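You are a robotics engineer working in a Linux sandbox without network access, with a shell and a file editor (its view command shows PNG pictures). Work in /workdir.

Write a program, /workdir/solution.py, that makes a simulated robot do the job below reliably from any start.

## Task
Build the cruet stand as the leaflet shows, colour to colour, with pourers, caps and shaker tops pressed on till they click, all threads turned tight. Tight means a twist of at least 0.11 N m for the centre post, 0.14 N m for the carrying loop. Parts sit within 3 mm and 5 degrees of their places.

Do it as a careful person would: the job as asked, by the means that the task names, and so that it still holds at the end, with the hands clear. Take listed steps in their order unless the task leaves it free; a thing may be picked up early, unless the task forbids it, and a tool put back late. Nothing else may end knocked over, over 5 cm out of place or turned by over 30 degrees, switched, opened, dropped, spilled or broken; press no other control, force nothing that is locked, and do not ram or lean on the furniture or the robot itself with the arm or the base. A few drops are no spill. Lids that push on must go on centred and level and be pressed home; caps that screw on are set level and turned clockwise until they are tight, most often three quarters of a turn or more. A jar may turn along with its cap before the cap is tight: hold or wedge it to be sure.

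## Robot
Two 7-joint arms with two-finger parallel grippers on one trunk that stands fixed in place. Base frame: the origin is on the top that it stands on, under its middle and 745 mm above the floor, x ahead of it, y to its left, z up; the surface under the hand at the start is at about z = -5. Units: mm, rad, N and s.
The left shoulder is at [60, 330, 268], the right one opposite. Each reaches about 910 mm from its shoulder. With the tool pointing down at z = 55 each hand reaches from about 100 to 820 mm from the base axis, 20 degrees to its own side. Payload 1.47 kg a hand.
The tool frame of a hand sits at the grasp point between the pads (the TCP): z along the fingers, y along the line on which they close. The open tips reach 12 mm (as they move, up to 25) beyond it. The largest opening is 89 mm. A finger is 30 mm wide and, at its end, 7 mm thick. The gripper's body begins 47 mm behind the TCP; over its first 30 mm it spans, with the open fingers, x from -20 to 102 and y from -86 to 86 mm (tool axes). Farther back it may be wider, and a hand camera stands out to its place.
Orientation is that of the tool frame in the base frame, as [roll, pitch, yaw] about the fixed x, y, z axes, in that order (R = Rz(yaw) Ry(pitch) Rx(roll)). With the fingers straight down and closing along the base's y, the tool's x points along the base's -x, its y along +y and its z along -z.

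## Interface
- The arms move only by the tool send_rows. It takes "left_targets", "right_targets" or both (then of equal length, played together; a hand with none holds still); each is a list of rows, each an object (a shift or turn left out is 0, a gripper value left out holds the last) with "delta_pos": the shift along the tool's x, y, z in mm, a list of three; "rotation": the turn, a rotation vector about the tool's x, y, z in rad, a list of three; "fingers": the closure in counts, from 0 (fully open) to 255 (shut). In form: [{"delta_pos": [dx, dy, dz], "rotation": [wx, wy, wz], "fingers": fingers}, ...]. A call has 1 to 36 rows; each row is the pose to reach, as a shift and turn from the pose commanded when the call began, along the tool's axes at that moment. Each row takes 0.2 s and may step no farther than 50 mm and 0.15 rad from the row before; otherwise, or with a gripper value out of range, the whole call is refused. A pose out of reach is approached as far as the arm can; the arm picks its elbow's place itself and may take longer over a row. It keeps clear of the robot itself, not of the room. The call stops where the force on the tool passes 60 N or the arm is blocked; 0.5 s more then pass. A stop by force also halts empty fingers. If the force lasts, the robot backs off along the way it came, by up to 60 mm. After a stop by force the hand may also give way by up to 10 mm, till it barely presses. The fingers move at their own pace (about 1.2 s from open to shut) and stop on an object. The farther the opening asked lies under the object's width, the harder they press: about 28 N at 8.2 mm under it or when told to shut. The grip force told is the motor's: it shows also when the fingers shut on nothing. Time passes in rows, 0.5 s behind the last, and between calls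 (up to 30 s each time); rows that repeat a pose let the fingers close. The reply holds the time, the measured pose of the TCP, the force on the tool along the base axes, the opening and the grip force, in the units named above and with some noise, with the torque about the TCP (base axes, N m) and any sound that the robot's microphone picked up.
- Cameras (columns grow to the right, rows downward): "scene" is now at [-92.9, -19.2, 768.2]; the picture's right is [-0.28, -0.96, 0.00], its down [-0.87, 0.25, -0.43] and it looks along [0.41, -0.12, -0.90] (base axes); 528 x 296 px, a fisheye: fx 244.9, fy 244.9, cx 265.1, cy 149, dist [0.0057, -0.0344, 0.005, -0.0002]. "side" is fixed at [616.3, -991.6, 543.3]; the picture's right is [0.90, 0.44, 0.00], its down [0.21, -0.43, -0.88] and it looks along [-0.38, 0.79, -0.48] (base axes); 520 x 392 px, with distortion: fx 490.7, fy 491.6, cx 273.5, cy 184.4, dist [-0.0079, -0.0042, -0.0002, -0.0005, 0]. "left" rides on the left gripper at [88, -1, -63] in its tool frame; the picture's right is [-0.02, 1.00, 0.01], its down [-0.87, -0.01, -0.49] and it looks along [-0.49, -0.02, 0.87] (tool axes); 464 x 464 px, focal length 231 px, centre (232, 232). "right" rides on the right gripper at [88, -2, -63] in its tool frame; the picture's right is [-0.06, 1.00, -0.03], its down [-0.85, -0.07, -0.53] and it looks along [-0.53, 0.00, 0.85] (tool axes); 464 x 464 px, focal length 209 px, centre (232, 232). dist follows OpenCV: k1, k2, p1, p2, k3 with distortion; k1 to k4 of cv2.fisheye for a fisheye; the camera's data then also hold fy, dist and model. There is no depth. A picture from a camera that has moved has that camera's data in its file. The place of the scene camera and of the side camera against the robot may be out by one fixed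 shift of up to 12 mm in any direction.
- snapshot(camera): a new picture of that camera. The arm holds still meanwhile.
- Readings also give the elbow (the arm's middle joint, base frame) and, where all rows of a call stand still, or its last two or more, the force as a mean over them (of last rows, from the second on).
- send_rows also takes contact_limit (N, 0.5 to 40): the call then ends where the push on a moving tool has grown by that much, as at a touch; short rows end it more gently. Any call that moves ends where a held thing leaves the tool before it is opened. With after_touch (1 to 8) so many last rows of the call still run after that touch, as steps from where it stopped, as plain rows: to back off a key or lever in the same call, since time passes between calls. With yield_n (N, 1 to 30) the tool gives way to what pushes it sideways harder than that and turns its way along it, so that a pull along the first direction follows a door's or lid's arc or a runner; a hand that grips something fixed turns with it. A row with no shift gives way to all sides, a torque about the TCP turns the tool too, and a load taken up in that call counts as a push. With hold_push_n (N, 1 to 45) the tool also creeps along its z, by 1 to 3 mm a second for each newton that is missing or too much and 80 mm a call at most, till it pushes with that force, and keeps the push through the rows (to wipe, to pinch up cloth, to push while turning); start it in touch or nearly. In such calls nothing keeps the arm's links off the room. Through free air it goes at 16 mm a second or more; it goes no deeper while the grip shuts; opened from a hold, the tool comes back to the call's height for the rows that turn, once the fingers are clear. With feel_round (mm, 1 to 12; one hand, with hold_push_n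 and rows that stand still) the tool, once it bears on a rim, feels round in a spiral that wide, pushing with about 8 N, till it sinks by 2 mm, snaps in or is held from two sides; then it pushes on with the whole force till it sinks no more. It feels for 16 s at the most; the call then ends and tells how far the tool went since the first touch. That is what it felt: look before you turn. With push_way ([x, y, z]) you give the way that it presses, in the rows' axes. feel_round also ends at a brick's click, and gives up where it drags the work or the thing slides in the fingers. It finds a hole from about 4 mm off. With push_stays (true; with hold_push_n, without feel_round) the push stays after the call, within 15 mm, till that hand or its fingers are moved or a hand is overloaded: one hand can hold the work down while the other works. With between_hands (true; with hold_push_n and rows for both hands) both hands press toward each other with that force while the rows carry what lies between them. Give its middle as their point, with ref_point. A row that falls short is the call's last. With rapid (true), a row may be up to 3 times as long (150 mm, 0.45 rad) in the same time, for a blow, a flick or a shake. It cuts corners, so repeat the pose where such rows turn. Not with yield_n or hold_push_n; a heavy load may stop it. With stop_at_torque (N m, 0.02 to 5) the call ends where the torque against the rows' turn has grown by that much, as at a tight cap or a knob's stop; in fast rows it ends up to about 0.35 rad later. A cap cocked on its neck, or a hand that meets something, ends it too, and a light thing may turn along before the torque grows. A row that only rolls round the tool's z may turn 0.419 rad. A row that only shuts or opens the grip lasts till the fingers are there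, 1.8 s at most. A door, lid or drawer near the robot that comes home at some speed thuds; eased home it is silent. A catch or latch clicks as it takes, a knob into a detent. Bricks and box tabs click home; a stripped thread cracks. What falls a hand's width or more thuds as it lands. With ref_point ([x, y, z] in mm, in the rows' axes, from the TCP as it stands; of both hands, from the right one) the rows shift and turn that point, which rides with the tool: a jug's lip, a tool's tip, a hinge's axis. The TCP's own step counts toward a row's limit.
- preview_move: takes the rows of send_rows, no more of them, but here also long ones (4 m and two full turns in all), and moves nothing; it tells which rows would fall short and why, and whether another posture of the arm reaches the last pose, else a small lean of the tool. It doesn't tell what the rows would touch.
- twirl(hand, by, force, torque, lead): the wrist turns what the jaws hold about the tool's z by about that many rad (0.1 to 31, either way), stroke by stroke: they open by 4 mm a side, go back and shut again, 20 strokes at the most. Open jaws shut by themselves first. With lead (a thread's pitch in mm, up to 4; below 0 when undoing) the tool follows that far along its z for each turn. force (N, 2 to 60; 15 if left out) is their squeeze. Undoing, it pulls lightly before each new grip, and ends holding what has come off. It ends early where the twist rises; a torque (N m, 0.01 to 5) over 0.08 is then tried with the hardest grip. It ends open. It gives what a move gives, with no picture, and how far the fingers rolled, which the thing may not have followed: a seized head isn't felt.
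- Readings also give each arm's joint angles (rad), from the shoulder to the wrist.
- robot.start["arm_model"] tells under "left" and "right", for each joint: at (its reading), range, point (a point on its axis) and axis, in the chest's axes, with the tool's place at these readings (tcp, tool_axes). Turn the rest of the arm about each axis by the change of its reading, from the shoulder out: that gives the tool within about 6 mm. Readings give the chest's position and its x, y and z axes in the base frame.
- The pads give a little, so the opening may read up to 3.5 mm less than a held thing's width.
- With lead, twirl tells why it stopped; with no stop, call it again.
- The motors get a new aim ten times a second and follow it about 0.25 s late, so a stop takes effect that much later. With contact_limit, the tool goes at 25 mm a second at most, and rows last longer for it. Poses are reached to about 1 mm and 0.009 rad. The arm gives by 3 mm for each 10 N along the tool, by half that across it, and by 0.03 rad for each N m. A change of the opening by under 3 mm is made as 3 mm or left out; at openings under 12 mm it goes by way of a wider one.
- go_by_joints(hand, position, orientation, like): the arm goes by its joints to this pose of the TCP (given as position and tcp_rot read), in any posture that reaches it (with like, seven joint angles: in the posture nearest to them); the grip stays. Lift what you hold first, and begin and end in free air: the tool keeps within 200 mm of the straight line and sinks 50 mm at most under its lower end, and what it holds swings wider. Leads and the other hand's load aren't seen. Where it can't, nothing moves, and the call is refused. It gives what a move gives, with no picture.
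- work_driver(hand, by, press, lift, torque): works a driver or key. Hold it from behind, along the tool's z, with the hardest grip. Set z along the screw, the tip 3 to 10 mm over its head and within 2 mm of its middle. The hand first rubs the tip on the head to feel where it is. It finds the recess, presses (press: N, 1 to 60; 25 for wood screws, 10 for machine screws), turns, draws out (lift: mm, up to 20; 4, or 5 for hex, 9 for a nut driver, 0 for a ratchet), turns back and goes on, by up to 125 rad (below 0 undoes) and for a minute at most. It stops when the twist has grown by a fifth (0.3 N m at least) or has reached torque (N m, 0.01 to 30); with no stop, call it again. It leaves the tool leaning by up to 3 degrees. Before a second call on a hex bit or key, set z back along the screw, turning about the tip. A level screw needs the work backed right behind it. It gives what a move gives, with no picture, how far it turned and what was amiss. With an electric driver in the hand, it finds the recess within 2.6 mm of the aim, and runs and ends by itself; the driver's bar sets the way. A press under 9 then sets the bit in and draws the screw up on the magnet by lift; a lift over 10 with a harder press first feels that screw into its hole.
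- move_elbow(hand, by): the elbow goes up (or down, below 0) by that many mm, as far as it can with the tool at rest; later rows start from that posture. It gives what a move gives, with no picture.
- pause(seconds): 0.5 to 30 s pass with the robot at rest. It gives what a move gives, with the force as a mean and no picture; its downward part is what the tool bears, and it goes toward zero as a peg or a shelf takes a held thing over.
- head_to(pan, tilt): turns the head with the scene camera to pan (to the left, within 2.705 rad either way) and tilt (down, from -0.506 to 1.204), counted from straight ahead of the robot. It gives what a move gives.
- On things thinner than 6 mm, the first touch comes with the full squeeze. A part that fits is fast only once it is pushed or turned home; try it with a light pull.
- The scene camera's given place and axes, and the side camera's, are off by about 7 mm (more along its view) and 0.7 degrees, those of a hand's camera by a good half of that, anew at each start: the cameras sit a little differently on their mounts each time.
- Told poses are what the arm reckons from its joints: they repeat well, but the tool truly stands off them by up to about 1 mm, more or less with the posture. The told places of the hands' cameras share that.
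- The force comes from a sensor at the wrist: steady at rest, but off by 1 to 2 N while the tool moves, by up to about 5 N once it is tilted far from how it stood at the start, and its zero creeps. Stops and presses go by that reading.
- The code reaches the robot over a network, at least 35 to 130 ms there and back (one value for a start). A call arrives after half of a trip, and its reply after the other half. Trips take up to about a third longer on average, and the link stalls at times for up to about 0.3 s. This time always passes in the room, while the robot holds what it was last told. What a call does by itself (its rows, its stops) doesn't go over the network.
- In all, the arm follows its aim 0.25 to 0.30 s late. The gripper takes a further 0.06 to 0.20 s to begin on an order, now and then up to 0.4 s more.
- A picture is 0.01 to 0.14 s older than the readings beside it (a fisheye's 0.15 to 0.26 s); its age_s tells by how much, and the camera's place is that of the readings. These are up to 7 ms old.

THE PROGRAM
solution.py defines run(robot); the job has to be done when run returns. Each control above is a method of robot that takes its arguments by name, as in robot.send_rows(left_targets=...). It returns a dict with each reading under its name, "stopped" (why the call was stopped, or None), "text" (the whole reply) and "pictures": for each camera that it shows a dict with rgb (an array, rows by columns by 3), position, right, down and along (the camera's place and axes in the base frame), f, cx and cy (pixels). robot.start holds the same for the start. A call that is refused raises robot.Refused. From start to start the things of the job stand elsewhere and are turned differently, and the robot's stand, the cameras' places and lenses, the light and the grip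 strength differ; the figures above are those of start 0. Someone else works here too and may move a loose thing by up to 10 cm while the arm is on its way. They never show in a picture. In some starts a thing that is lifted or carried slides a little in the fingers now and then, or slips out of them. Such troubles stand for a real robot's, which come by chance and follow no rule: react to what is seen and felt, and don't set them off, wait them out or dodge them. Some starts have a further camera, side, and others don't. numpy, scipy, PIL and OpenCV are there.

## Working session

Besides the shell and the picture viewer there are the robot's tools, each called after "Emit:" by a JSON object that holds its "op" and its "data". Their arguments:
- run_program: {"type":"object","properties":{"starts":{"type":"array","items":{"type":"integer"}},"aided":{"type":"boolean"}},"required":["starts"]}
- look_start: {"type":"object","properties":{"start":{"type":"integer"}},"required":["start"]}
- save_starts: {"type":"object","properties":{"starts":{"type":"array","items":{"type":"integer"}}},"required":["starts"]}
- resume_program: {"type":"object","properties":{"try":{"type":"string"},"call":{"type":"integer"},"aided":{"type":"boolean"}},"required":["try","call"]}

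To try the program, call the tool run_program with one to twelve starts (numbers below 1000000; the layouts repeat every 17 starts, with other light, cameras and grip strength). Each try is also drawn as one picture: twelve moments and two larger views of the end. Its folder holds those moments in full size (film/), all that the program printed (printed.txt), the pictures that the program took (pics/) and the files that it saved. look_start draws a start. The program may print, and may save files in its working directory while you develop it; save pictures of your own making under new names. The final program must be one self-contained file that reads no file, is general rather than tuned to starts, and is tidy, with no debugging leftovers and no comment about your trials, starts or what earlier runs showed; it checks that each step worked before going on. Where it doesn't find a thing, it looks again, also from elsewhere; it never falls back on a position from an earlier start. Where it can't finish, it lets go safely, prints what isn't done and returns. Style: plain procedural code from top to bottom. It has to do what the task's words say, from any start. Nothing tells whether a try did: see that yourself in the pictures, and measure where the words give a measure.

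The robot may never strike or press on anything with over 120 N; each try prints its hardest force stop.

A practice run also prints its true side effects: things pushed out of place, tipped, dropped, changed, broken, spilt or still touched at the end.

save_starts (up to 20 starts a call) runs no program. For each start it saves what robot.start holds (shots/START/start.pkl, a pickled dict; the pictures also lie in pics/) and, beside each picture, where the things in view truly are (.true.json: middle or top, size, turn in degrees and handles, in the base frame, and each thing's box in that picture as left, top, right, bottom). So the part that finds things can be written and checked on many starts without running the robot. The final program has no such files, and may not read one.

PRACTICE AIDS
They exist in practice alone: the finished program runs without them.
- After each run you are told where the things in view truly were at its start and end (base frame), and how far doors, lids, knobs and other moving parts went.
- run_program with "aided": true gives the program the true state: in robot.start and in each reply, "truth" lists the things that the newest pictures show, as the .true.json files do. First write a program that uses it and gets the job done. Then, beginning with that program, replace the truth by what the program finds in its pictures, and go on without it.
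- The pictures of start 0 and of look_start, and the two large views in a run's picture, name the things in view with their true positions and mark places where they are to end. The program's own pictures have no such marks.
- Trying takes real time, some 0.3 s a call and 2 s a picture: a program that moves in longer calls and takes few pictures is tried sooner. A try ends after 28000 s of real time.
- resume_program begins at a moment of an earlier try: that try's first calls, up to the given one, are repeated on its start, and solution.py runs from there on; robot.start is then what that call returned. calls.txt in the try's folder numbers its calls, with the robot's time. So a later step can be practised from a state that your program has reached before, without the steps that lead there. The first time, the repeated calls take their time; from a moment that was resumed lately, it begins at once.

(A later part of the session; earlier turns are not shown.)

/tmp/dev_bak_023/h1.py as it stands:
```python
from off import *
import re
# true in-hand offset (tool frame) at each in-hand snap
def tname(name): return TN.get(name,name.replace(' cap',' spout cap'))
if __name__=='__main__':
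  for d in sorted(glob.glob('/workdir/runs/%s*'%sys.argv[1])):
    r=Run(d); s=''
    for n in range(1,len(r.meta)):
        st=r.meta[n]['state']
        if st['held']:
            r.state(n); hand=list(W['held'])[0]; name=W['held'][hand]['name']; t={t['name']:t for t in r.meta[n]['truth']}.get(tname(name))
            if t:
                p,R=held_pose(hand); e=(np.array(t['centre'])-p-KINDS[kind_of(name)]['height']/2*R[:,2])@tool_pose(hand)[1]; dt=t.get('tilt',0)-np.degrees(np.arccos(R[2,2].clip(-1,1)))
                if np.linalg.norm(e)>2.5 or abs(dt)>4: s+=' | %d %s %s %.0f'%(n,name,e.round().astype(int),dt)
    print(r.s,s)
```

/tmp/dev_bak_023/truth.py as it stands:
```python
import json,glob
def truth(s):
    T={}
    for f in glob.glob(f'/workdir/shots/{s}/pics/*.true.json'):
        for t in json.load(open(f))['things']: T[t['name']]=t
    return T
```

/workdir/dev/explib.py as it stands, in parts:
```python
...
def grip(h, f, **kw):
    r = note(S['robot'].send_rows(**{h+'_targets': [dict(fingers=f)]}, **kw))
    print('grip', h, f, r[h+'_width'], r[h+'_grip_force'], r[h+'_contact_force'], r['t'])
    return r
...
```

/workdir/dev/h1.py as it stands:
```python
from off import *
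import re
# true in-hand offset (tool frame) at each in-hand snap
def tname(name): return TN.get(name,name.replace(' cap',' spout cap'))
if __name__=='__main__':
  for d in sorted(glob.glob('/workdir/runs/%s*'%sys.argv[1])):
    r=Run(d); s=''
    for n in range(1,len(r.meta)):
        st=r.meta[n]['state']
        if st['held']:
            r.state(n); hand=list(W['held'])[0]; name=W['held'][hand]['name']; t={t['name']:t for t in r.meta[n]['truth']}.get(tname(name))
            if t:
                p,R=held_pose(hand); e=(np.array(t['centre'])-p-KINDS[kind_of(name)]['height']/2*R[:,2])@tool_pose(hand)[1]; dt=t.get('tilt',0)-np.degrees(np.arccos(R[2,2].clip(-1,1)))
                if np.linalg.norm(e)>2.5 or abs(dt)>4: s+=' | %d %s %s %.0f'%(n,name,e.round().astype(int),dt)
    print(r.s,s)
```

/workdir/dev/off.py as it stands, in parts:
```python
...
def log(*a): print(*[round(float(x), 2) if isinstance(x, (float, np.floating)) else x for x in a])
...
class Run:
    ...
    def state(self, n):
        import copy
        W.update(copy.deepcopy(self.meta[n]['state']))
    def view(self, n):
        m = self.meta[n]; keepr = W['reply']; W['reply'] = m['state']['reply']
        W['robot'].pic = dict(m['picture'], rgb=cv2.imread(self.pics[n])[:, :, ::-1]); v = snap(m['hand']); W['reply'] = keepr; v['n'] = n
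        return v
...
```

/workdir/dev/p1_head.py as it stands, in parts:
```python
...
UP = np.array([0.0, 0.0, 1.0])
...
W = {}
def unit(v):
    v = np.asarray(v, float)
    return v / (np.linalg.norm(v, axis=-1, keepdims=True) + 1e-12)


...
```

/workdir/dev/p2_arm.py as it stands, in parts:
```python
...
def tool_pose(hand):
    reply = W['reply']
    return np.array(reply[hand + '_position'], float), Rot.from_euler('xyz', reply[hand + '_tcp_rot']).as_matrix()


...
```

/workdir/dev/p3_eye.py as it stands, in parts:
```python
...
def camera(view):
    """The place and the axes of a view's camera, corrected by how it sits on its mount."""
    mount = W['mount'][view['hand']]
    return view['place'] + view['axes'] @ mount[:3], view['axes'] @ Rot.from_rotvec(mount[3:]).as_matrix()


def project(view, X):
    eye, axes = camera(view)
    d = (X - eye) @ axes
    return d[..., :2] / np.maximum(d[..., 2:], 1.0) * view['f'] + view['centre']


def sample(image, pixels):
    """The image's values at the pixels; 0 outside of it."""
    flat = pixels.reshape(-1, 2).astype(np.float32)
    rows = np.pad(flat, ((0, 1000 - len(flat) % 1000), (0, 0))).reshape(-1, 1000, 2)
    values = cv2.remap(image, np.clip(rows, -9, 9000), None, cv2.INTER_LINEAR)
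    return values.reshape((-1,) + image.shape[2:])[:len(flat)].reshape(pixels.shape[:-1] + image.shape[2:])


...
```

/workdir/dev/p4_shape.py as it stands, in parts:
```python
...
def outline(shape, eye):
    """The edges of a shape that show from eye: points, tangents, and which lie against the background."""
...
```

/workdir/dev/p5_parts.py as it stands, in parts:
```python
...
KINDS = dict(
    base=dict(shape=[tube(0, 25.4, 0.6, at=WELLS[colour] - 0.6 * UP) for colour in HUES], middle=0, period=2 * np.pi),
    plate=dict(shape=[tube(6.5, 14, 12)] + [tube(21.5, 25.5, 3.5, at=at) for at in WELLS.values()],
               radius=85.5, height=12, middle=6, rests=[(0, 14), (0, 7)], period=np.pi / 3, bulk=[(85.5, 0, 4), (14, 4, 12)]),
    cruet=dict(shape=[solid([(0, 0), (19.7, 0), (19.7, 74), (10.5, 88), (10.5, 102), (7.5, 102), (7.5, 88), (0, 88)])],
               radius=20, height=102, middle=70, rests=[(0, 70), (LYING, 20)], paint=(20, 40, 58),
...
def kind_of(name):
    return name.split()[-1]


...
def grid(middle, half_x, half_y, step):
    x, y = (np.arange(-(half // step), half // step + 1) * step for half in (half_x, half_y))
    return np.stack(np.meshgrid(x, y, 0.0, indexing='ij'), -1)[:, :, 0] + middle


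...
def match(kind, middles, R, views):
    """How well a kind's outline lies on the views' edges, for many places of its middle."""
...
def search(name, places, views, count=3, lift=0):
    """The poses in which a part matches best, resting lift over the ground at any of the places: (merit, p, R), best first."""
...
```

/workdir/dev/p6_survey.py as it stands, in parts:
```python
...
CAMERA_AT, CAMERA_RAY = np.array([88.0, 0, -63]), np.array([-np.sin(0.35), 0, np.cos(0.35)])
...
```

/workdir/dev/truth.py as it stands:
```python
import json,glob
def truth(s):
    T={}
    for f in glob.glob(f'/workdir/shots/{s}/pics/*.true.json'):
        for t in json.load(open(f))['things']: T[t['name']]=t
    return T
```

```bash
cd /workdir/dev; cat p8_job.py p9_run.py
```

```text
# ---------------------------------------------------------------- the stand

# For each kind: the height of its seat over the wells' rims; and, over that seat, the height to which it is
# carried, the one at which it meets a rim if it is off centre, and the most at which it rests once it is in.
SEATS = dict(post=(-4.6, 30, 12, 8), plate=(30.2, 124, 108, 9), sleeve=(41.2, 114, 97, 9), loop=(130.3, 26, 8.5, 7.5),
             cruet=(-4.6, 115, 38, 2.5), shaker=(-4.6, 115, 38, 2.5), pourer=(87.4, 28, 14, 9), cap=(107.4, 34, 19, 14), top=(66.5, 45, 7, 5.5))


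def carrier_of(name):
    """The bottle on which a small part belongs."""
    return colour_of(name) + (' shaker' if kind_of(name) == 'top' else ' cruet')


def seat_of(name):
    kind, (p, R) = kind_of(name), W['base']
    height = p[2] + SEATS[kind][0]
    if kind in SMALL and carrier_of(name) in W['mounted']:
        bottle = W['parts'][carrier_of(name)]
        p = bottle['p'] + KINDS[kind_of(carrier_of(name))]['height'] * bottle['R'][:, 2]
    elif kind in BOTTLES + SMALL:
        p = p + R @ WELLS[colour_of(name)]
    return np.r_[p[:2], height]


def refit(name, p, R, views, reach, twist=0.0):
    """Finds an upright thing again near a pose, at the same height: (merit, p, R)."""
    kind = kind_of(name)
    axes = [turn(UP, yaw) @ R for yaw in np.arange(-twist, twist + 0.01, 0.04)]
    _, p, R = best_poses(name, grid(p + KINDS[kind]['middle'] * R[:, 2], reach, reach, 1.5).reshape(-1, 3), axes, views, 1)[0]
    p, R, _ = fit(KINDS[kind]['shape'], p, R, views, [3, 3, 0.3, 1e-4, 1e-4, 0.1], 0.1 if name == 'base' else 1.0)
    return merit(name, p, R, views), p, R


def move_stand(before, after):
    """Lets the base and all that it bears follow one of its parts from one pose to another."""
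    R = after[1] @ before[1].T
    shift = after[0] - R @ before[0]
    W['base'] = (R @ W['base'][0] + shift, R @ W['base'][1])
    for name in W['mounted']:
        W['parts'][name] = dict(p=R @ W['parts'][name]['p'] + shift, R=R @ W['parts'][name]['R'])


def find_stand(views):
    """Corrects the stand's pose, and the plate's turn on it."""
    views = without(views, [b for name in W['mounted'] if name != 'plate' for b in part_blocks(name)])
    laden = any(kind_of(name) in BOTTLES for name in W['mounted'])
    if views and not laden:
        score, p, R = refit('base', *W['base'], views, 9, 0.4)
        if score < 0.4:
            _, rough_p, rough_R = find_base(views)
            score, p, R = max((score, p, R), refit('base', np.r_[rough_p[:2], p[2]], rough_R, views, 9, 0.2), key=lambda f: f[0])
        log('base', score, p - W['base'][0], np.degrees(bearing(R[:, 0])))  # DEV
        if score > 0.25:
            move_stand(W['base'], (np.r_[p[:2], W['base'][0][2]], R))
    if 'plate' in W['mounted']:
        plate = W['parts']['plate']
        score, p, R = refit('plate', plate['p'], plate['R'], views, 6, 0.12 if laden else 0.52)
        if score < 0.3:
            score, p, R = max((score, p, R), refit('plate', plate['p'], plate['R'], views, 24, 0.4), key=lambda f: f[0])
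        log('plate', score, p - W['base'][0], np.degrees(bearing(R[:, 0])))  # DEV
        if score > 0.25:
            if laden:
                move_stand((plate['p'], plate['R']), (np.r_[p[:2], plate['p'][2]], R))
            W['parts']['plate'] = dict(p=p, R=R)


def stack_of(name):
    """The mounted parts of a part's colour, from the bottle up."""
    return [other for other in W['mounted'] if colour_of(other) == colour_of(name) and kind_of(other) in BOTTLES + SMALL]


def leaning(bottle, height, lean):
    """The point at a height over the wells' rims on the axis of a bottle that leans in its ring."""
    pivot = np.r_[seat_of(bottle)[:2], W['base'][0][2] + 22]
    return pivot + (height - 22) * lean[:, 2] + 14 * np.hypot(*lean[:2, 2]) * UP


def lean_of(bottle, views):
    """The turn by which a bottle, with what it bears, leans in its ring; None unless the views plainly show one."""
    names = stack_of(bottle)
    leans = [np.eye(3)] + [turn(heading(way), tilt) for tilt in (0.12, 0.18, 0.24, 0.3, 0.36) for way in np.arange(0, 6.28, 0.065 / tilt)]
    shifts, scores = grid([0, 0, 0], 3, 3, 1.5).reshape(-1, 3), []
    for lean in leans:
        middles = [leaning(bottle, SEATS[kind_of(name)][0] + KINDS[kind_of(name)]['middle'], lean) for name in names]
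        scores.append(np.mean([match(kind_of(name), middle + shifts, lean, views) for name, middle in zip(names, middles)], 0).max())
    log('lean', bottle, scores[0], max(scores[1:]), leans[1 + np.argmax(scores[1:])][:, 2])  # DEV
    return leans[np.argmax(scores)] if max(scores) > max(scores[0] + 0.07, 0.24) else None


def set_upright(hand, bottle, lean):
    """Takes a leaning bottle by its topmost part and turns it back."""
    upright = {name: W['parts'][name] for name in stack_of(bottle)}
    W['parts'].update({name: dict(p=leaning(bottle, SEATS[kind_of(name)][0], lean), R=lean) for name in upright})
    head = stack_of(bottle)[-1]
    goal = leaning(bottle, SEATS[kind_of(head)][0] + 1.5, np.eye(3))
    plan = plan_grip(head, hand, upright_goals(goal), 10)
    if np.isfinite(plan['cost']) and grasp(head, plan):
        hand = plan['hand']
        feel_to(hand, *tool_for(hand, goal, lean.T @ held_pose(hand)[1]), 6, 3.0)
        let_go(hand)
    W['parts'].update(upright)


def look_at_stand(hand, name):
    """Two views of a part's seat. They correct the stand's pose, and a bottle that leans there is set upright."""
    kind, stack = kind_of(name), stack_of(name)
    for tries_left in (2, 1, 0):
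        target = np.r_[seat_of(name)[:2], W['base'][0][2] + min(SEATS[kind][0] + KINDS[kind]['middle'], 90)]
        in_line = [other for other in W['mounted'] if np.linalg.norm((seat_of(other) - target)[:2]) < 10]
        views = look_round(hand, target, 170 if kind in SMALL else 200, 2, in_line)
        find_stand(views)
        lean = lean_of(stack[0], views) if stack and tries_left else None
        if lean is None:
            return views
        set_upright(hand, stack[0], lean)


def inspect(hand, name):
    """Tells whether a mounted part sits in its place. One that doesn't, at a second look either, no longer counts as mounted."""
    kind = kind_of(name)
    for eye in (hand, other_hand(hand)):
        views = look_at_stand(eye, name)
        _, p, R = refit(name, seat_of(name), turn(UP, bearing(W['parts'][name]['R'][:, 0])), views, 3, 1.6 * (name == 'loop'))
        p, R, _ = fit(KINDS[kind]['shape'], p, R, views, [3, 3, 3, 0.004, 0.004, 0.2])
        score, off = outline_merit(kind, p, R, views), p - seat_of(name)
        log('INSPECT', name, score, off, np.degrees(np.arccos(R[2, 2])), [v['n'] for v in views])  # DEV
        if score > 0.25 and np.hypot(*off[:2]) < 5 and abs(off[2]) < (7 if name in TWISTS else 3.6):
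            W['parts'][name] = dict(p=p, R=R)
            return True
    W['mounted'].remove(name)
    W['done'] = [other for other in W['done'] if other != name]
    return False


# ---------------------------------------------------------------- setting, pressing and turning

# Where a part is tried in turn, in steps from its seat along the pads and across them.
POKES = [(0, 0), (-1, 0), (1, 0), (0, 1), (0, -1), (-2, 0), (2, 0), (-1, -1), (1, 1), (-1, 1), (1, -1),
         (0, 2), (0, -2), (-3, 0), (3, 0)]


def ring_offset(name):
    """How far the plate's ring stands off the well of a bottle."""
    plate, seat = W['parts']['plate'], seat_of(name)
    return min(((plate['p'] + plate['R'] @ at - seat) * [1, 1, 0] for at in WELLS.values()), key=np.linalg.norm)


def set_in(hand, p, R):
    """Lowers the held part onto its seat; where it meets a rim, it tries again a little to the side."""
    name = W['held'][hand]['name']
    _, rise, entry, rest = SEATS[kind_of(name)]
    at, axes = tool_for(hand, p, R)
    across = unit(axes[:, 1] * [1, 1, 0])
    lead_in, pokes = (ring_offset(name), POKES[:5] + POKES[:1]) if kind_of(name) in BOTTLES else (np.zeros(3), POKES)
    if name == 'loop':
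        # It sinks onto its stud by so little that the stud's top is felt first, beside the hole.
        beside = at - 7 * unit(axes[:, 2] * [1, 1, 0] + 0.01 * np.cross(across, UP))
        slide(hand, beside + (entry + 8) * UP, axes, step=12)
        rest = min(feel_to(hand, beside - 6 * UP, axes, 4, 3.0) - 7, entry + 5)
        log('NOTE stud', round(rest + 1, 1))  # DEV
        slide(hand, beside + (max(rest, entry) + 6) * UP, axes, step=12)
    for k, (x, y) in enumerate(pokes):
        aim = at + 2.2 * (x * np.cross(across, UP) + y * across)
        slide(hand, np.r_[(aim + lead_in)[:2], W['aim'][hand][0][2]], axes)
        if np.linalg.norm(lead_in) > 1 and feel_to(hand, aim + lead_in + 22 * UP, axes, 4, 4.0) < 2:
            feel_to(hand, aim + 12 * UP, axes, 4, 3.0)
        height = feel_to(hand, aim - 6 * UP, axes, 4, 3.0) - 6
        log('poke', x, y, height, lead_in)  # DEV
        # A bottle that rests a little high wherever it is tried has slid in the fingers.
        if not holds(hand) or -5 < height < (9 if k and not (x or y) else rest):
            return holds(hand)
        if not -5 < height < entry + 10:
            break
        slide(hand, np.r_[W['aim'][hand][0][:2], at[2] + max(height, entry) + 5], axes, step=12)
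    slide(hand, np.r_[W['aim'][hand][0][:2], at[2] + max(height + 5, rise)], axes, step=12)
    return False


def reach_for(hands, name, at, R, cost, width):
    """Brings an empty hand to 35 mm before the best of some tool poses at a part. Gives the hand and that pose."""
    p = np.stack([at - 35 * R[:, :, 2], at], 1)
    cost = cost + gap_cost(*path_gaps(p, R, width, obstacles([name])))
    cost[path_gaps(p, R, width, part_blocks(name))[1] < 3] = np.inf
    for hand in hands:
        q, total = reach_cost(hand, p, R, cost, 48, joints(hand))
        for k in np.argsort(total)[:min(3, np.isfinite(total).sum())]:
            set_opening(hand, width)
            if park(other_hand(hand)) and travel(hand, q[k]):
                return hand, at[k], R[k]
    return None, None, None


# For each small part: the height at which the finger tips press it, and their opening as they come down.
PRESSES = dict(pourer=(20, 13), cap=(23, 0), top=(13, 0))


def push_home(hand, most, lowest):
    """Pushes down, harder and harder and giving way to the side, till a click is heard or the tool gets too low; then eases off."""
    idle = force(hand)
    for _ in range(24):
        push = force(hand) - idle
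        if W['clicked'] or push[2] > most or tool_pose(hand)[0][2] < lowest:
            break
        if slide(hand, W['aim'][hand][0] + np.clip(0.25 * push, -1.5, 1.5) * [1, 1, 0] - 2 * UP, step=4)['stopped']:
            break
    slide(hand, tool_pose(hand)[0], step=6)


def press_on(hand, name):
    """Presses a part home. Where the grip can't give enough force, the finger tips press on its middle."""
    if hand in W['held']:
        push_home(hand, 46, (tool_pose(hand)[0] + seat_of(name) - held_pose(hand)[0])[2] - 2.5)
        let_go(hand)
    if W['clicked']:
        return True
    height, width = PRESSES[kind_of(name)]
    tilts = np.repeat([0, -0.12, -0.25], 24)
    R = np.array([tool_axes(k * np.pi / 12, tilt) for k, tilt in enumerate(tilts)])
    at = seat_of(name) + height * UP - tip_reach(width) * R[:, :, 2] - 10 * (tilts < 0)[:, None] * R[:, :, 0]
    hand, at, R = reach_for((hand, other_hand(hand)), name, at, R, -12 * tilts, width)
    if not hand:
        return False
    if 0.5 < feel_to(hand, at - 5 * UP, R, 4, 3.0) < 20:
        log('press touch', tool_pose(hand)[0] - at)  # DEV
        set_opening(hand, 0)
        push_home(hand, 50, at[2] - 5)
    set_opening(hand, 1.7 * width)
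    slide(hand, W['aim'][hand][0] + 55 * UP, R, step=15)
    return W['clicked']


# For each thread: the twist to which it is turned (N m), well over the one that counts as tight.
TWISTS = dict(post=0.19, loop=0.22)


def twist(hand, angle, step, push, **options):
    """Turns the tool clockwise about the upright, pushing down so that the base doesn't turn along. True if the torque stopped it."""
    down, count = -W['aim'][hand][1][2], max(int(np.ceil(angle / step)), 1)
    rows = [dict(rotation=(down * angle * (k + 1) / count).tolist()) for k in range(count)]
    reply = W['robot'].send_rows(**{hand + '_targets': rows}, hold_push_n=push, push_way=down.tolist(), **options)
    return 'torque' in (take_reply(hand, reply, None)['stopped'] or '')


def run_down(hand, name, width):
    """Spins a thread down from above, with a new grip after each half turn, till it binds."""
    q, (p, R) = joints(hand), tool_pose(hand)
    clockwise = np.sign(forward(hand, q)[3][0, 6] @ -UP)
    for _ in range(dict(post=11, loop=18)[name]):
        set_opening(hand, width)
        roll = (clockwise * q[6] + bearing(R[:, 0]) - bearing(tool_pose(hand)[1][:, 0]) + 2.8) % np.pi - 2.8
        axes = tool_axes(bearing(R[:, 0]) + clockwise * q[6] - roll)
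        if not swing_to(hand, inverse(hand, p, axes, np.r_[q[:6], clockwise * roll], 5)[0][0]):
            break
        set_opening(hand, 0)
        if opening(hand) < 2:
            break
        gripped_at = tool_pose(hand)[0]
        if twist(hand, min(2.6 - roll, np.pi), 0.16, 6, stop_at_torque=0.06):
            return True
        # A hand that is off the thread's axis is drawn toward that axis as it turns.
        p = p + np.clip((tool_pose(hand)[0] - gripped_at) / 2, -1.5, 1.5) * [1, 1, 0]
    return False


def tighten(hand, name, ahead):
    """Grips a part whose axis lies ahead of the TCP, and turns it on in small steps till it is tight."""
    def felt():
        return W['reply'][hand + '_wrist_torque'][2] - ahead / 1000 * np.cross(tool_pose(hand)[1][:, 2], force(hand))[2]

    twists = [felt()]
    set_opening(hand, 0)
    for k in range(14 if opening(hand) > 2 else 0):
        twist(hand, 0.05, 0.025, 12 + k, ref_point=[0, 0, ahead])
        twists.append(felt())
        log('twist', twists[-1] - twists[0])  # DEV
        if np.mean(twists[-2:]) - twists[0] > TWISTS[name]:
            return True
    return False


def screw_on(hand, name):
    """Screws the post or the loop down and tight. The post is too thin above to take the last twist, so that is given low down."""
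    width, height = dict(post=(30, 108), loop=(53, 47))[name]
    part = W['parts'][name]
    if name == 'post' and hand in W['held'] and tool_pose(hand)[1][2, 2] < -0.999:
        del W['held'][hand]
    else:
        if hand in W['held']:
            let_go(hand)
            W['parts'][name] = part
        yaws = bearing(part['R'][:, 1]) + np.arange(0, 6.28, KINDS[name].get('period', np.pi / 4))
        R = np.array([tool_axes(yaw) for yaw in yaws])
        hand, at, R = reach_for((hand, other_hand(hand)), name, np.tile(part['p'] + height * UP, (len(R), 1)), R, 0 * yaws, width)
        if not hand:
            return False
        if feel_to(hand, at, R, 5) > 4:
            draw_off(hand, width, 70)
            return False
    tight = run_down(hand, name, width)
    set_opening(hand, width)
    tight = tight and (name == 'post' or tighten(hand, name, 0))
    draw_off(hand, width, 70)
    if tight and name == 'post':
        R = np.array([tool_axes(k * np.pi / 12, tilt) for tilt in (-0.62, -0.7) for k in range(24)])
        hand, at, R = reach_for((hand, other_hand(hand)), name, seat_of(name) + 22 * UP - 16 * R[:, :, 2], R, np.zeros(48), 32)
        if not hand:
            return False
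        tight = feel_to(hand, at, R, 5) < 4 and tighten(hand, name, 16)
        draw_off(hand, 32, 40)
    return tight
# ---------------------------------------------------------------- the job

def move_aside(hand, name, most):
    """Moves a part to a free spot. False if there is no grip for that which costs less than most."""
    for rest, count in ((0, 1), (1, 1), (0, 8), (1, 8))[:2 if np.isfinite(most) else 4]:
        for spare in spare_goals(name, rest, count, most):
            plan = plan_grip(name, hand, spare, 30, True)
            if plan['cost'] < most:
                if take(name, plan):
                    put_down(plan['hand'], spare)
                return True
    return False


def pick(name):
    """Measures a part and takes it; gives the hand. If it lies awkwardly, it is only moved, or else a part that hems it in."""
    known = name in W['parts'] and 'lost' not in W['parts'][name]
    hand = known and plan_to_seat(name, nearer_hand(middle_of(name)))['hand']
    if not (hand and measure(hand, name)):
        if not find_again(name):
            return None
        hand = nearer_hand(middle_of(name))
    plan = plan_to_seat(name, hand)
    if plan['cost'] > 10 and move_aside(hand, name, plan['cost'] - 4):
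        return None
    if np.isfinite(plan['cost']):
        return plan['hand'] if take(name, plan) else None
    loose = sorted((np.linalg.norm(middle_of(other) - middle_of(name)), other) for other in W['parts'] if other not in W['mounted'])
    for distance, other in loose[1:4]:
        if distance < 160 and measure(hand, other) and move_aside(hand, other, np.inf):
            break
    return None


def place(hand, name):
    """Sets the held part on its seat and keeps hold of it. If it sits badly in the hand or doesn't go there, it is laid down."""
    if not check_grip(hand):
        put_down(hand, [])
        return False
    goal = bring(hand, seat_goals(name), SEATS[kind_of(name)][1])
    if goal and check_grip(hand) and set_in(hand, *goal):
        p, R = held_pose(hand)
        W['parts'][name] = dict(p=np.r_[seat_of(name)[:2], p[2]], R=R)
        W['mounted'].append(name)
        W['tried'].clear()
        return True
    if goal:
        slide(hand, W['aim'][hand][0] + 35 * UP, step=15)
    put_down(hand, sum(spare_goals(name, count=3), []) if holds(hand) else [], 60)
    if goal:
        look_at_stand(hand, name)
    return False


def mount(name):
    """One try at a part: sets it in its place unless it is there, fastens it, and looks at the outcome."""
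    kind, hand = kind_of(name), nearer_hand(W['base'][0])
    W['clicked'] = False
    if name not in W['mounted']:
        hand = pick(name)
        if not (hand and place(hand, name)):
            return
    fast = True
    if name in TWISTS:
        fast = screw_on(hand, name)
    elif kind in SMALL:
        fast = press_on(hand, name)
    elif hand in W['held']:
        let_go(hand)
    if inspect(hand, name) and fast:
        W['done'].append(name)


def needed_for(name):
    """The parts that have to be done before a part can go on."""
    if kind_of(name) == 'cap':
        return [colour_of(name) + ' pourer']
    return [carrier_of(name)] if kind_of(name) in SMALL else PARTS[:min(PARTS.index(name), 4)]


def build():
    """Mounts all that is missing, step by step. A part that fails is tried again after the others of its step."""
    for kinds in (('post',), ('plate',), ('sleeve',), ('loop',), BOTTLES, ('pourer',), ('cap',), ('top',)):
        for name in 2 * [name for name in PARTS if kind_of(name) in kinds]:
            for _ in range(6):
                if name not in W['done'] and all(other in W['done'] for other in needed_for(name)):
                    log('==', name, _)  # DEV
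                    mount(name)


def run(robot):
    begin(robot)
    try:
        if survey():
            build()
            log('== review')  # DEV
            for stack in (stack_of(colour) for colour in COLOURS):
                if stack:
                    inspect(nearer_hand(seat_of(stack[-1])), stack[-1])
            build()
    except robot.Refused as refusal:
        print('The robot refused a move:', refusal)
    for hand in list(W['held']):
        put_down(hand, [])
    for hand in HANDS:
        park(hand)
    undone = [name for name in PARTS if name not in W['done']]
    print('Not done: ' + ', '.join(undone) if undone else 'The cruet stand is built.')
```

```bash
cd /workdir/dev; cat off.py d5.py d4.py ls1 ls2 fin.py ov.py ed.py names.py; ls ../runs | tail -30; df -h /workdir | tail -1
```

```text
# offline harness: loads the program's parts and replays saved pictures
import pickle, glob, os, sys, time
os.chdir('/workdir/dev')
for _f in ['p1_head.py', 'p2_arm.py'] + sorted(glob.glob('p[3-9]*.py')):
    exec(compile(open(_f).read(), _f, 'exec'))
from truth import truth
np.set_printoptions(suppress=True, linewidth=220, precision=2)
def log(*a): print(*[round(float(x), 2) if isinstance(x, (float, np.floating)) else x for x in a])
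def log_reply(*a): pass
def keep(*a, **k): pass
class Fake:
    def snapshot(self, camera): return {'pictures': {camera: self.pic}}
def boot(s):
    r = Fake(); r.start = pickle.load(open(f'/workdir/shots/{s}/start.pkl', 'rb')); begin(r)
def old_view(f):
    p = pickle.load(open(f, 'rb')); W['robot'].pic = p; rep = dict(W['reply']); W['reply'] = rep
    for h in HANDS:
        if 'q' in p:
            tcp, axes = forward(h, p['q'][h])[:2]
            rep[h + '_joint angles'] = p['q'][h]; rep[h + '_position'] = tcp[0]; rep[h + '_tcp_rot'] = Rot.from_matrix(axes[0]).as_euler('xyz')
    h = p['cam']
    rep[h + '_position'] = p['tcp']; rep[h + '_tcp_rot'] = Rot.from_matrix(p['R']).as_euler('xyz'); rep[h + '_width'] = p.get('width', 88.8)
    return snap(h)
def tile(ims, out, cols):
    ims = list(ims); H = max(i.shape[0] for i in ims); Wd = max(i.shape[1] for i in ims)
    ims = [np.pad(i, ((0, H - i.shape[0]), (0, Wd - i.shape[1]), (0, 0))) for i in ims]
    while len(ims) % cols: ims.append(np.zeros_like(ims[0]))
    cv2.imwrite(out, np.vstack([np.hstack(ims[i:i + cols]) for i in range(0, len(ims), cols)]))
def u8(im, g=1.0): return np.ascontiguousarray(np.clip(im[..., ::-1] * g, 0, 255).astype(np.uint8))
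def overlay(shape, p, R, views, size=240, gain=1.4, margin=1.25):
    ims = []
    for v in views:
        X, T, outer = outline(shape, (camera(v)[0] - p) @ R); px = project(v, X @ R.T + p); c = (px.max(0) + px.min(0)) / 2
        s = size / max(30, np.ptp(px, axis=0).max() * margin)
        M = np.array([[s, 0, size / 2 - c[0] * s], [0, s, size / 2 - c[1] * s]])
        im = cv2.warpAffine(u8(v['rgb'], gain), M, (size, size), flags=cv2.INTER_CUBIC)
        for q, ou in zip(px * s + M[:, 2], outer): cv2.circle(im, tuple(np.round(q * 4).astype(int)), 3, (0, 255, 0) if ou else (255, 0, 255), -1, cv2.LINE_AA, 2)
        ims.append(np.ascontiguousarray(im[::-1, ::-1]))
    return ims
def cal0():
    W['mount']['right']=np.array([-0.84,2.08,1.18,.9,.16,.23])/[1,1,1,200,200,200];W['mount']['left']=np.array([-2.38,2.57,2.52,2.05,-1.01,-1.03])/[1,1,1,200,200,200]
    W['board']=(np.array([285.7,-157.2,19.9]),turn(UP,np.radians(3.5)))
TN={'post':'centre post','plate':'ring plate','sleeve':'wooden sleeve','loop':'carrying loop','black cruet':'soy cruet','blue cruet':'vinegar cruet','red cruet':'chilli cruet','yellow cruet':'sesame cruet','green shaker':'pepper shaker','orange shaker':'spice shaker'}
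def terr(T,name,p,R):
    t=T.get(TN.get(name,name.replace(' cap',' spout cap')))
    return np.nan if t is None else np.linalg.norm((p+KINDS[kind_of(name)]['height']/2*R[:,2]-t['centre'])[:2])
class Run:
    def __init__(self, d):
        self.d = d = d if '/' in d else sorted(glob.glob(f'/workdir/runs/{d}' if '_' in d else f'/workdir/runs/*_start{d}'))[-1]
        self.s = int(d.split('start')[-1].split('_')[0]); self.meta = [None]
        with open(d + '/views.pkl', 'rb') as f:
            while True:
                try: self.meta.append(pickle.load(f))
                except EOFError: break
        pics = sorted(glob.glob(d + '/pics/*_left.png') + glob.glob(d + '/pics/*_right.png'), key=lambda f: int(os.path.basename(f).split('_')[0]))
        self.pics = [None] + pics[-(len(self.meta) - 1):]
        boot(self.s if os.path.exists(f'/workdir/shots/{self.s}/start.pkl') else 0)
    def state(self, n):
        import copy
        W.update(copy.deepcopy(self.meta[n]['state']))
    def view(self, n):
        m = self.meta[n]; keepr = W['reply']; W['reply'] = m['state']['reply']
        W['robot'].pic = dict(m['picture'], rgb=cv2.imread(self.pics[n])[:, :, ::-1]); v = snap(m['hand']); W['reply'] = keepr; v['n'] = n
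        return v
    def views(self, ns): return [self.view(n) for n in ns]
from off import *
r=Run('030_start63'); ims=[]
for n in (114,146):
    r.state(n); hand=list(W['held'])[0]; grip=W['held'][hand]; view=r.view(n); p,R=tool_pose(hand); kind='pourer'
    middle=grip['p']+15*grip['R'][:,2]; v=dict(view, place=(view['place'] - p) @ R, axes=R.T @ view['axes'])
    print(middle,match(kind,middle[None],grip['R'],[v]), outline_merit(kind,*held_pose(hand),[view]),sample(view['clear'],project(v,middle[None])))
    e=np.linalg.norm(view['edges'],axis=2)
    ims+=overlay(KINDS[kind]['shape'],*held_pose(hand),[view,dict(view,rgb=np.dstack([e*200,e*200,100*view['clear']]))],400,2.0,1.6)
tile(ims,'/tmp/m.png',4)
from off import *
from h1 import tname
import re
A=[]
for d in sorted(glob.glob('/workdir/runs/028*')+glob.glob('/workdir/runs/030*')):
    r=Run(d); n=0; last={}; pend=None; seen=set()
    for l in open(d+'/log.txt'):
        m=re.search(r'   snap (\d+)',l)
        if m:
            n=int(m[1])
            if pend:
                st=r.meta[n]['state']
                if pend in st['parts']: last[colour_of(pend)]=(st['parts'][pend]['p'],n-1)
                pend=None
        m=re.search(r'INSPECT (\w+ [a-z]+) ',l)
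        if m: pend=m[1]
        m=re.search(r'in hand (\w+ (pourer|cap|top))',l)
        if m and m[1] not in seen:
            name=m[1]; r.state(n); T={t['name']:t for k in (n,min(n+1,len(r.meta)-1))[::-1] for t in r.meta[k]['truth'] or []}; t=T.get(tname(carrier_of(name)))
            p,k=last[colour_of(name)]; t0={t['name']:t for t in r.meta[k]['truth'] or []}.get(tname(carrier_of(name)))
            if t and t0:
                seen.add(name); c=np.array(t['centre'])[:2]
                A.append([np.linalg.norm(c-seat_of(name)[:2]),np.linalg.norm(c-p[:2]),np.linalg.norm(np.array(t0['centre'])[:2]-p[:2]),('pourer','cap','top').index(m[2])])
A=np.array(A)
for k in range(3): print(k,(A[:,3]==k).sum()); print(np.percentile(A[A[:,3]==k,:3],[50,80,95,100],axis=0).T)
#!/usr/bin/env python
# ls1 DIR: one line per attempt
import sys,re,glob
for d in sys.argv[1:]:
    d=glob.glob('/workdir/runs/'+d)[0]; print('#',d.split('/')[-1]); out=''
    for l in open(d+'/log.txt'):
        t=l[1:l.index(' ')].split('.')[0] if l.startswith('[') else ''; b=l[l.find(']')+2:].strip(); b=re.sub(r'\s+',' ',b).replace('[ ','[')
        if b.startswith('=='): print(out); out=t+' '+b[3:]+':'
        elif b.startswith('measured'): out+=' M'+re.search(r' 0\.0 (\S+)',b)[1]
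        elif b.startswith('grip'): g=re.search(r'\((.*?)\)',b); last=g and g[1].replace("'",'').replace(', ',',').replace('left','L').replace('right','R')
        elif b.startswith('still'): out+=' <%s> S'%last+b.split()[-1]
        elif b.startswith('in hand'): out+=' H'+'/'.join(b.split()[-2:])
        elif b.startswith('poke'): out+=' p%.0f'%float(b.split()[3])
        elif b.startswith('twist'): out+=' t'+b.split()[1][1:]
        elif b.startswith('INSPECT'): out+=' I'+re.search(r' (-?\d\.\d+ \[.*?\])',b)[1]
        elif b.startswith('again'): out+=' A'
        elif b.startswith('no route'): out+=' NOROUTE'
        elif b.startswith('refused'): out+=' REFUSED'
        elif b.startswith('press touch'): out+=' PRESS'
        elif b.startswith('NOTE'): out+=' {'+b[5:]+'}'
        elif b.startswith('. '):
            if 'heard' in b: out+=' *'+re.search(r'heard: (\w+)',b)[1]
            if 'out of reach' in b: out+=' REACH'
            m=re.search(r'stopped[^:]*: (.{0,28})',b)
            if m and 'the force on the tool chang' not in m[1]: out+=' STOP('+m[1]+')'
    print(out)
#!/bin/bash
# only the attempts that are not plain
./ls1 "$@" | python -c "
import sys,re
for l in sys.stdin:
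    l=l.rstrip()
    l=re.sub(r'STOP\(the torque[^)]*\)','TQ',l)
    plain=re.match(r'^\d+ [a-z ]+ 0: M0\.[4-9]\d? <[^>]*> S0\.[3-9]\d? H\S+ (\{stud [5-8]\.\d\} )?(\*snap )?p-?[0-5]( TQ( t\.\d+){1,8})?( PRESS)?( \*snap)? I0\.[4-9]\d? \[[^\]]*\]$',l)
    if l and not plain: print(l[:330])
"
# fin.py NNN: the program's last picture and the film's end view of each try
from off import *
ims=[]
for d in sorted(glob.glob('/workdir/runs/%s_*'%sys.argv[1])):
    r=Run(d) if os.path.exists(d+'/views.pkl') else None
    pics=sorted(glob.glob(d+'/pics/*_left.png')+glob.glob(d+'/pics/*_right.png'),key=lambda f:int(os.path.basename(f).split('_')[0]))
    im=cv2.imread(pics[-int(sys.argv[2]) if len(sys.argv)>2 else -1]); im=np.ascontiguousarray((255*(im/255.)**0.7).astype(np.uint8)[::-1,::-1][104:464,52:412])
    cv2.putText(im,d.split('start')[1],(4,18),0,0.6,(0,255,255),2); ims.append(im)
tile(ims,'/tmp/m.png',4)
from off import *
# ov.py run cols scale n n n ... : pictures with the outlines of all known parts (state at that snap)
r=Run(sys.argv[1]); cols=int(sys.argv[2]); sc=float(sys.argv[3]); ims=[]
for a in sys.argv[4:]:
    n=int(a.rstrip('x')); r.state(n); v=r.view(n); im=cv2.resize(u8(255*(v['rgb']/255)**0.7),None,fx=sc,fy=sc,interpolation=cv2.INTER_CUBIC)
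    things=[(RIMS,*W['base'])] if 'base' in W else []
    held={g['name']:h for h,g in W['held'].items()}
    for name,part in W['parts'].items(): things.append((KINDS[kind_of(name)]['shape'],)+(held_pose(held[name]) if name in held else (part['p'],part['R'])))
    for shape,p,R in things if not a.endswith('x') else []:
        if (p-camera(v)[0])@camera(v)[1][:,2]<20: continue
        X,T,o=outline(shape,(camera(v)[0]-p)@R)
        for q in (project(v,X@R.T+p)+0.5)*sc-0.5:
            if abs(q).max()<3000: cv2.circle(im,tuple(np.round(q*4).astype(int)),1,(0,255,0),-1,cv2.LINE_8,2)
    im=np.ascontiguousarray(im[::-1,::-1]); cv2.putText(im,str(n),(4,14),0,0.5,(0,255,255),1); ims.append(im)
tile(ims,'/tmp/m.png',cols)
def sub(f, pairs):
    s=open(f).read()
    for a,b in pairs:
        if isinstance(a,tuple):
            i=s.index(a[0]); j=s.index(a[1],i) if a[1] else len(s); s=s[:i]+b+s[j:]
        else:
            assert s.count(a)==1,(f,a,s.count(a)); s=s.replace(a,b)
    open(f,'w').write(s)
import symtable,sys,builtins,ast
src=open(sys.argv[1]).read(); top=symtable.symtable(src,'s','exec')
known={s.get_name() for s in top.get_symbols() if s.is_assigned() or s.is_imported()}|set(dir(builtins)); used=set()
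def walk(t):
    for s in t.get_symbols():
        if s.is_global() and s.is_referenced():
            used.add(s.get_name())
            if s.get_name() not in known: print('UNDEFINED',s.get_name(),'in',t.get_name())
    for c in t.get_children(): walk(c)
walk(top)
print('unused:',[n for n in known-used-set(dir(builtins)) if n!='run'])
027_start51
027_start54
027_start58
027_start62
027_start64
028_start48
028_start49
028_start50
028_start51
028_start52
028_start53
028_start54
028_start55
028_start56
028_start61
028_start62
028_start64
029_start53
030_start57
030_start59
030_start60
030_start63
030_start65
030_start67
030_start69
030_start70
030_start72
030_start75
030_start78
030_start81
/dev/vda        252G  5.0G   77G   7% /
```

```bash
cd /workdir/dev; cat > d6.py <<'EOF'
from off import *
import re
def match2(kind, middles, R, view):
    out={}
    eye=camera(view)[0]
    X,T,outer=outline(KINDS[kind]['shape'],(eye-middles[len(middles)//2])@R+KINDS[kind]['middle']*UP)
    X=np.stack([X,X+0.3*T])-KINDS[kind]['middle']*UP
    pixels=project(view,(X@R.T)[None]+middles[:,None,None])
    dx, dy = np.moveaxis(pixels[:, 1] - pixels[:, 0], -1, 0)
    (cosine, sine), clear = np.moveaxis(sample(view['edges'], pixels[:, 0]), -1, 0), sample(view['clear'], pixels[:, 0])
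    s=-(cosine * (dx * dx - dy * dy) + sine * 2 * dx * dy) / (dx * dx + dy * dy + 1e-12)
    f=lambda s,c:((s*c).mean(1)/(c.mean(1)+0.05)).max()
    return f(s,clear),f(s.clip(0),clear),f(s[:,outer],clear[:,outer])
A=[]
for d in sorted(glob.glob('/workdir/runs/028*')+glob.glob('/workdir/runs/030*')):
    r=Run(d); n=0
    for l in open(d+'/log.txt'):
        m=re.search(r'   snap (\d+)',l)
        if m: n=int(m[1])
        m=re.search(r'in hand (\w+( [a-z]+)?) ',l)
        if m:
            r.state(n); hand=r.meta[n]['hand']; grip=W['held'][hand]; view=r.view(n); p,R=tool_pose(hand)
            kind, taken = kind_of(grip['name']), grip.setdefault('taken', grip['p'])
            middle = taken + KINDS[kind]['middle'] * grip['R'][:, 2]
            down, ray = unit(-R[2] * [1, 0, 1]), unit(middle - CAMERA_AT)
            shifts = grid([4, 0, 0], 8, 8, 0.5).reshape(-1, 3)[:, :2]
            v=dict(view, place=(view['place'] - p) @ R, axes=R.T @ view['axes'])
            M=middle + shifts @ [down, ray]
            s0=match(kind,M,grip['R'],[v]).max()
            M2=middle+shifts@[down,np.cross(down,[0,1,0])]
            M2=M2[np.abs(shifts[:,1])<=3]
            s1=match(kind,M2,grip['R'],[v]).max()
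            A.append((d[-11:],n,grip['name'],down@ray,s0,s1)+match2(kind,np.vstack([M,M2]),grip['R'],v))
pickle.dump(A,open('/tmp/d6.pkl','wb'))
for kind in KINDS:
    B=sorted([a for a in A if kind_of(a[2])==kind],key=lambda a:a[4])
    if B:
        print(kind,len(B),np.percentile([b[4:] for b in B],[5,50],axis=0).round(2).tolist())
        for b in B[:8 if kind=='pourer' else 3]: print('  ',b[:3],np.round(b[3:],2))
EOF
time python d6.py
```

```text
plate 36 [[0.37, 0.37, 0.37, 0.38, 0.35], [0.44, 0.43, 0.43, 0.45, 0.42]]
   ('030_start63', 37, 'plate') [0.91 0.33 0.33 0.29 0.32 0.27]
   ('030_start65', 36, 'plate') [0.91 0.36 0.36 0.37 0.39 0.37]
   ('030_start57', 37, 'plate') [0.91 0.37 0.37 0.39 0.41 0.38]
cruet 143 [[0.39, 0.39, 0.41, 0.43, 0.42], [0.49, 0.49, 0.5, 0.51, 0.51]]
   ('030_start57', 93, 'red cruet') [0.29 0.31 0.32 0.31 0.31 0.31]
   ('028_start55', 54, 'black cruet') [0.3  0.36 0.36 0.38 0.41 0.38]
   ('030_start57', 73, 'black cruet') [0.29 0.36 0.36 0.45 0.45 0.45]
shaker 70 [[0.39, 0.39, 0.39, 0.41, 0.42], [0.48, 0.48, 0.49, 0.51, 0.51]]
   ('030_start63', 59, 'orange shaker') [0.28 0.37 0.36 0.38 0.42 0.43]
   ('030_start69', 59, 'orange shaker') [0.29 0.38 0.38 0.39 0.4  0.41]
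   ('030_start78', 59, 'orange shaker') [0.29 0.39 0.38 0.38 0.41 0.43]
top 71 [[0.47, 0.41, 0.47, 0.52, 0.47], [0.62, 0.58, 0.63, 0.63, 0.63]]
   ('030_start57', 194, 'orange top') [0.43 0.34 0.29 0.34 0.34 0.34]
   ('030_start59', 170, 'orange top') [0.44 0.45 0.41 0.45 0.45 0.45]
   ('030_start72', 160, 'orange top') [0.42 0.46 0.43 0.44 0.45 0.44]
loop 38 [[0.39, 0.37, 0.39, 0.4, 0.39], [0.51, 0.49, 0.5, 0.52, 0.53]]
   ('030_start75', 51, 'loop') [0.95 0.36 0.36 0.39 0.4  0.37]
   ('030_start70', 58, 'loop') [-0.39  0.38  0.34  0.47  0.48  0.47]
   ('030_start63', 52, 'loop') [-0.62  0.39  0.37  0.43  0.44  0.47]
post 38 [[0.34, 0.34, 0.33, 0.36, 0.35], [0.52, 0.52, 0.52, 0.53, 0.51]]
   ('028_start52', 29, 'post') [ 0.86 -0.01 -0.01  0.01  0.08 -0.04]
   ('030_start81', 29, 'post') [0.85 0.19 0.26 0.24 0.27 0.24]
   ('030_start65', 29, 'post') [0.85 0.36 0.35 0.38 0.4  0.37]
sleeve 36 [[0.61, 0.61, 0.58, 0.59, 0.67], [0.73, 0.72, 0.68, 0.68, 0.78]]
   ('028_start62', 41, 'sleeve') [0.6  0.55 0.55 0.56 0.57 0.63]
   ('030_start69', 44, 'sleeve') [0.6  0.57 0.57 0.52 0.53 0.64]
   ('030_start75', 44, 'sleeve') [0.6  0.62 0.62 0.6  0.6  0.72]
pourer 151 [[0.31, 0.36, 0.36, 0.41, 0.38], [0.47, 0.47, 0.5, 0.53, 0.53]]
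   ('030_start63', 146, 'red pourer') [1.   0.14 0.4  0.44 0.47 0.57]
   ('030_start75', 124, 'red pourer') [1.   0.15 0.35 0.36 0.41 0.46]
   ('030_start63', 135, 'blue pourer') [1.   0.15 0.45 0.45 0.49 0.53]
   ('030_start63', 114, 'black pourer') [1.   0.15 0.45 0.45 0.49 0.61]
   ('028_start52', 151, 'yellow pourer') [0.43 0.18 0.18 0.14 0.23 0.16]
   ('030_start59', 116, 'blue pourer') [1.   0.26 0.39 0.38 0.43 0.46]
   ('030_start72', 100, 'black pourer') [1.   0.27 0.48 0.41 0.49 0.53]
   ('030_start78', 100, 'black pourer') [1.   0.3  0.49 0.43 0.48 0.56]
cap 147 [[0.46, 0.46, 0.49, 0.5, 0.5], [0.64, 0.63, 0.66, 0.66, 0.66]]
   ('030_start60', 165, 'red cap') [1.   0.25 0.65 0.67 0.67 0.67]
   ('030_start63', 182, 'red cap') [1.   0.25 0.6  0.63 0.63 0.63]
   ('028_start49', 118, 'black cap') [0.13 0.34 0.34 0.4  0.41 0.4 ]
real	0m58.137s
user	1m44.069s
sys	0m3.378s
```

```bash
cd /workdir/dev; python d4.py; ./ls1 030_start69 030_start70 030_start59 | cut -c1-260 | grep -v "^[0-9]* [a-z ]* 0: M0.[4-9][0-9]* <[^>]*> S0.[0-9]* H[^ ]* H[^ ]* \(\*snap \)\?p-\?[0-5]\( PRESS\)\?\( \*snap\)\? I0.[0-9]* \[[^]]*\]$"
```

```text
0 95
[[0.93 1.68 2.72 8.06]
 [0.94 1.58 2.47 8.51]
 [0.93 1.51 2.09 2.95]]
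1 94
[[1.18 1.88 3.06 4.45]
 [0.61 0.93 1.43 8.79]
 [0.53 0.86 1.14 1.76]]
2 46
[[1.02 1.58 2.6  3.3 ]
 [1.07 1.51 2.28 6.21]
 [1.05 1.46 1.68 1.78]]
# 030_start69

102 post 0: M0.44 <L,0,0.0,0.0,0.5,0.8> S0.57 H-1.0/0.57 H-2.0/0.6 p2 STOP(the torque grew by the amoun) t.1 t.12 t.09 t.41 I0.53 [0.32 0.21 -0.09]
307 loop 0: M0.56 <L,-68,0.0,1.7,5.0,6.2> S0.51 H-3.5/0.4 H-1.5/0.56 {stud 5.3} p4 STOP(the torque grew by the amoun) t.06 t.13 t.17 t.21 t.24 I0.43 [0.38 -0.5 -1.26]
855 blue pourer 0: M0.51 <L,-35,1.6,3.6,10.3,11.0> S0.5 NOROUTE NOROUTE NOROUTE NOROUTE
899 blue pourer 1: NOROUTE NOROUTE NOROUTE NOROUTE NOROUTE NOROUTE NOROUTE NOROUTE NOROUTE NOROUTE NOROUTE NOROUTE NOROUTE NOROUTE NOROUTE NOROUTE NOROUTE NOROUTE A NOROUTE M0.47 <R,-100,0.4,4.0,8.6,10.8> S0.42
988 blue pourer 2: M0.53 <L,-45,0.0,0.2,3.0,4.3> S0.03
1005 blue pourer 3: M0.02 A M0.54 <R,-75,0.4,2.7,6.1,7.7> S0.44
1055 blue pourer 4: M0.57 <L,-45,0.0,0.0,2.9,3.9> S0.51 H-2.5/0.42 H0.0/0.42 p1 *snap I0.52 [-0.07 -0.86 -1.19]
1146 black cap 0: M0.03 A A A A M0.05 A A A M0.6 <L,-35,0.0,4.5,8.5,9.3> S0.79 H-3.0/0.7 H1.0/0.5 p18 p2 *snap I0.64 [2.25 0.51 -0.66]
1266 yellow cap 0: M0.06 A M0.74 <L,-45,0.0,0.6,4.7,5.8> S0.79 H-1.5/0.62 H0.0/0.51 p1 *snap I0.64 [-1.27 0.35 -0.91]
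1535 review: I0.68 [0.47 -0.89 -0.42] I0.63 [2.47 0.55 -1.05] I0.6 [0.21 0.64 0.85] I0.67 [-0.7 0.41 0.18] I0.65 [-1.81 0.24 -0.92] I0.72 [-0.43 -0.99 -0.97]
# 030_start70

111 post 0: M0.53 <L,0,0.0,0.0,0.4,0.6> S0.44 H-0.5/0.55 H2.0/0.55 p4 STOP(the torque grew by the amoun) t.12 t.09 t.02 t.12 t.1 t.07 t.14 t.17 t.15 t.15 t.17 t.09 t.02 t.12 I0.46 [0.09 0.13 0.13]
253 post 1: STOP(the torque grew by the amoun) t.16 t0.03 t.08 t.14 t.17 t.2 t.16 t.13 t.11 t.15 t.08 t.18 t.18 t.2 I0.46 [0.13 0.32 0.16]
300 post 2: STOP(the torque grew by the amoun) t.11 t.14 t.22 t.16 t.19 t.17 t.11 t.11 t.12 t.14 t.13 t.19 t.15 t.11 I0.47 [0.19 0.11 0.1 ]
347 post 3: STOP(the torque grew by the amoun) t.13 t.13 t.08 t.17 t.21 t.26 I0.45 [-0.01 0.21 0.22]
466 loop 0: M0.63 <L,-60,0.0,0.6,2.5,3.6> S0.71 H-3.5/0.51 H0.0/0.38 {stud 6.5} p6 p9 p8 p8 p8 p8 p8 p8 p8 p8 p8 p9 p11 p9 p15
586 loop 1: M0.66 <L,-52,0.0,0.5,2.5,3.4> S0.56 H-2.5/0.5 H-1.5/0.55 {stud 7.1} p6 STOP(the torque grew by the amoun) t.12 t.12 t.14 t.26 t.33 I0.51 [0.11 -0.58 -0.35]
1469 red cap 0: M0.76 <L,-45,-1.2,0.2,6.9,8.8> S0.78
1507 red cap 1: M0.66 <R,-45,0.0,0.6,2.8,4.4> S0.72 H1.0/0.51 H-0.5/0.79 p1 *snap I0.68 [-0.32 0.33 -0.82]
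1706 review: I0.69 [0.15 -0.77 -0.28] I0.68 [-1.87 0.3 -0.57] I0.64 [0.35 0.71 0.79] I0.66 [0.75 0.59 -0.37] I0.59 [-0.01 -0.65 -0.01] I0.73 [-0.35 0.08 -0.49]
# 030_start59

108 post 0: M0.52 <R,0,0.0,0.0,0.4,1.7> S0.54 H-1.5/0.57 H-3.0/0.54 p3 STOP(the torque grew by the amoun) t.06 t.06 t.1 t.1 t.04 t.09 t.09 t.13 t.09 t.12 t.12 t.15 t.14 t.18 I0.46 [0.11 0.14 -0.1 ]
253 post 1: STOP(the torque grew by the amoun) t.18 t.19 t.14 t.11 t.17 t.23 I0.48 [-0.2 -0.07 0.16]
382 loop 0: M0.61 <R,-68,0.0,1.7,3.0,3.9> S0.52 H-2.0/0.42 H-1.0/0.51 {stud 6.3} p5 STOP(the torque grew by the amoun) t.16 t.16 t.32 I0.51 [-0.37 -0.26 -0.65]
1129 black cap 0: M0.63 <L,-35,-1.6,3.0,8.2,9.7> S0.55
1167 black cap 1: M0.62 <R,-35,0.0,0.9,2.9,3.9> S0.75 H4.0/0.72 H-0.5/0.79 p0 *snap I0.49 [0.28 -0.38 0.01]
1286 blue cap 0: REFUSED M0.73 <R,-125,0.0,5.8,6.0,7.6> S0.66
1319 blue cap 1: M0.72 <R,-45,0.0,0.6,2.3,3.4> S0.76 H-2.5/0.65 H0.0/0.74 p1 *snap I0.58 [-0.12 -0.09 -0.22]
1555 review: I0.62 [-0.02 -0.2 -0.03] I0.54 [0.71 -0.7 -0.25] I0.71 [1.14 0.2 0. ] I0.65 [0.46 -0.22 0.63] I0.58 [-0.18 -0.47 -0.05] I0.59 [0.45 0.47 -0.5 ]
```

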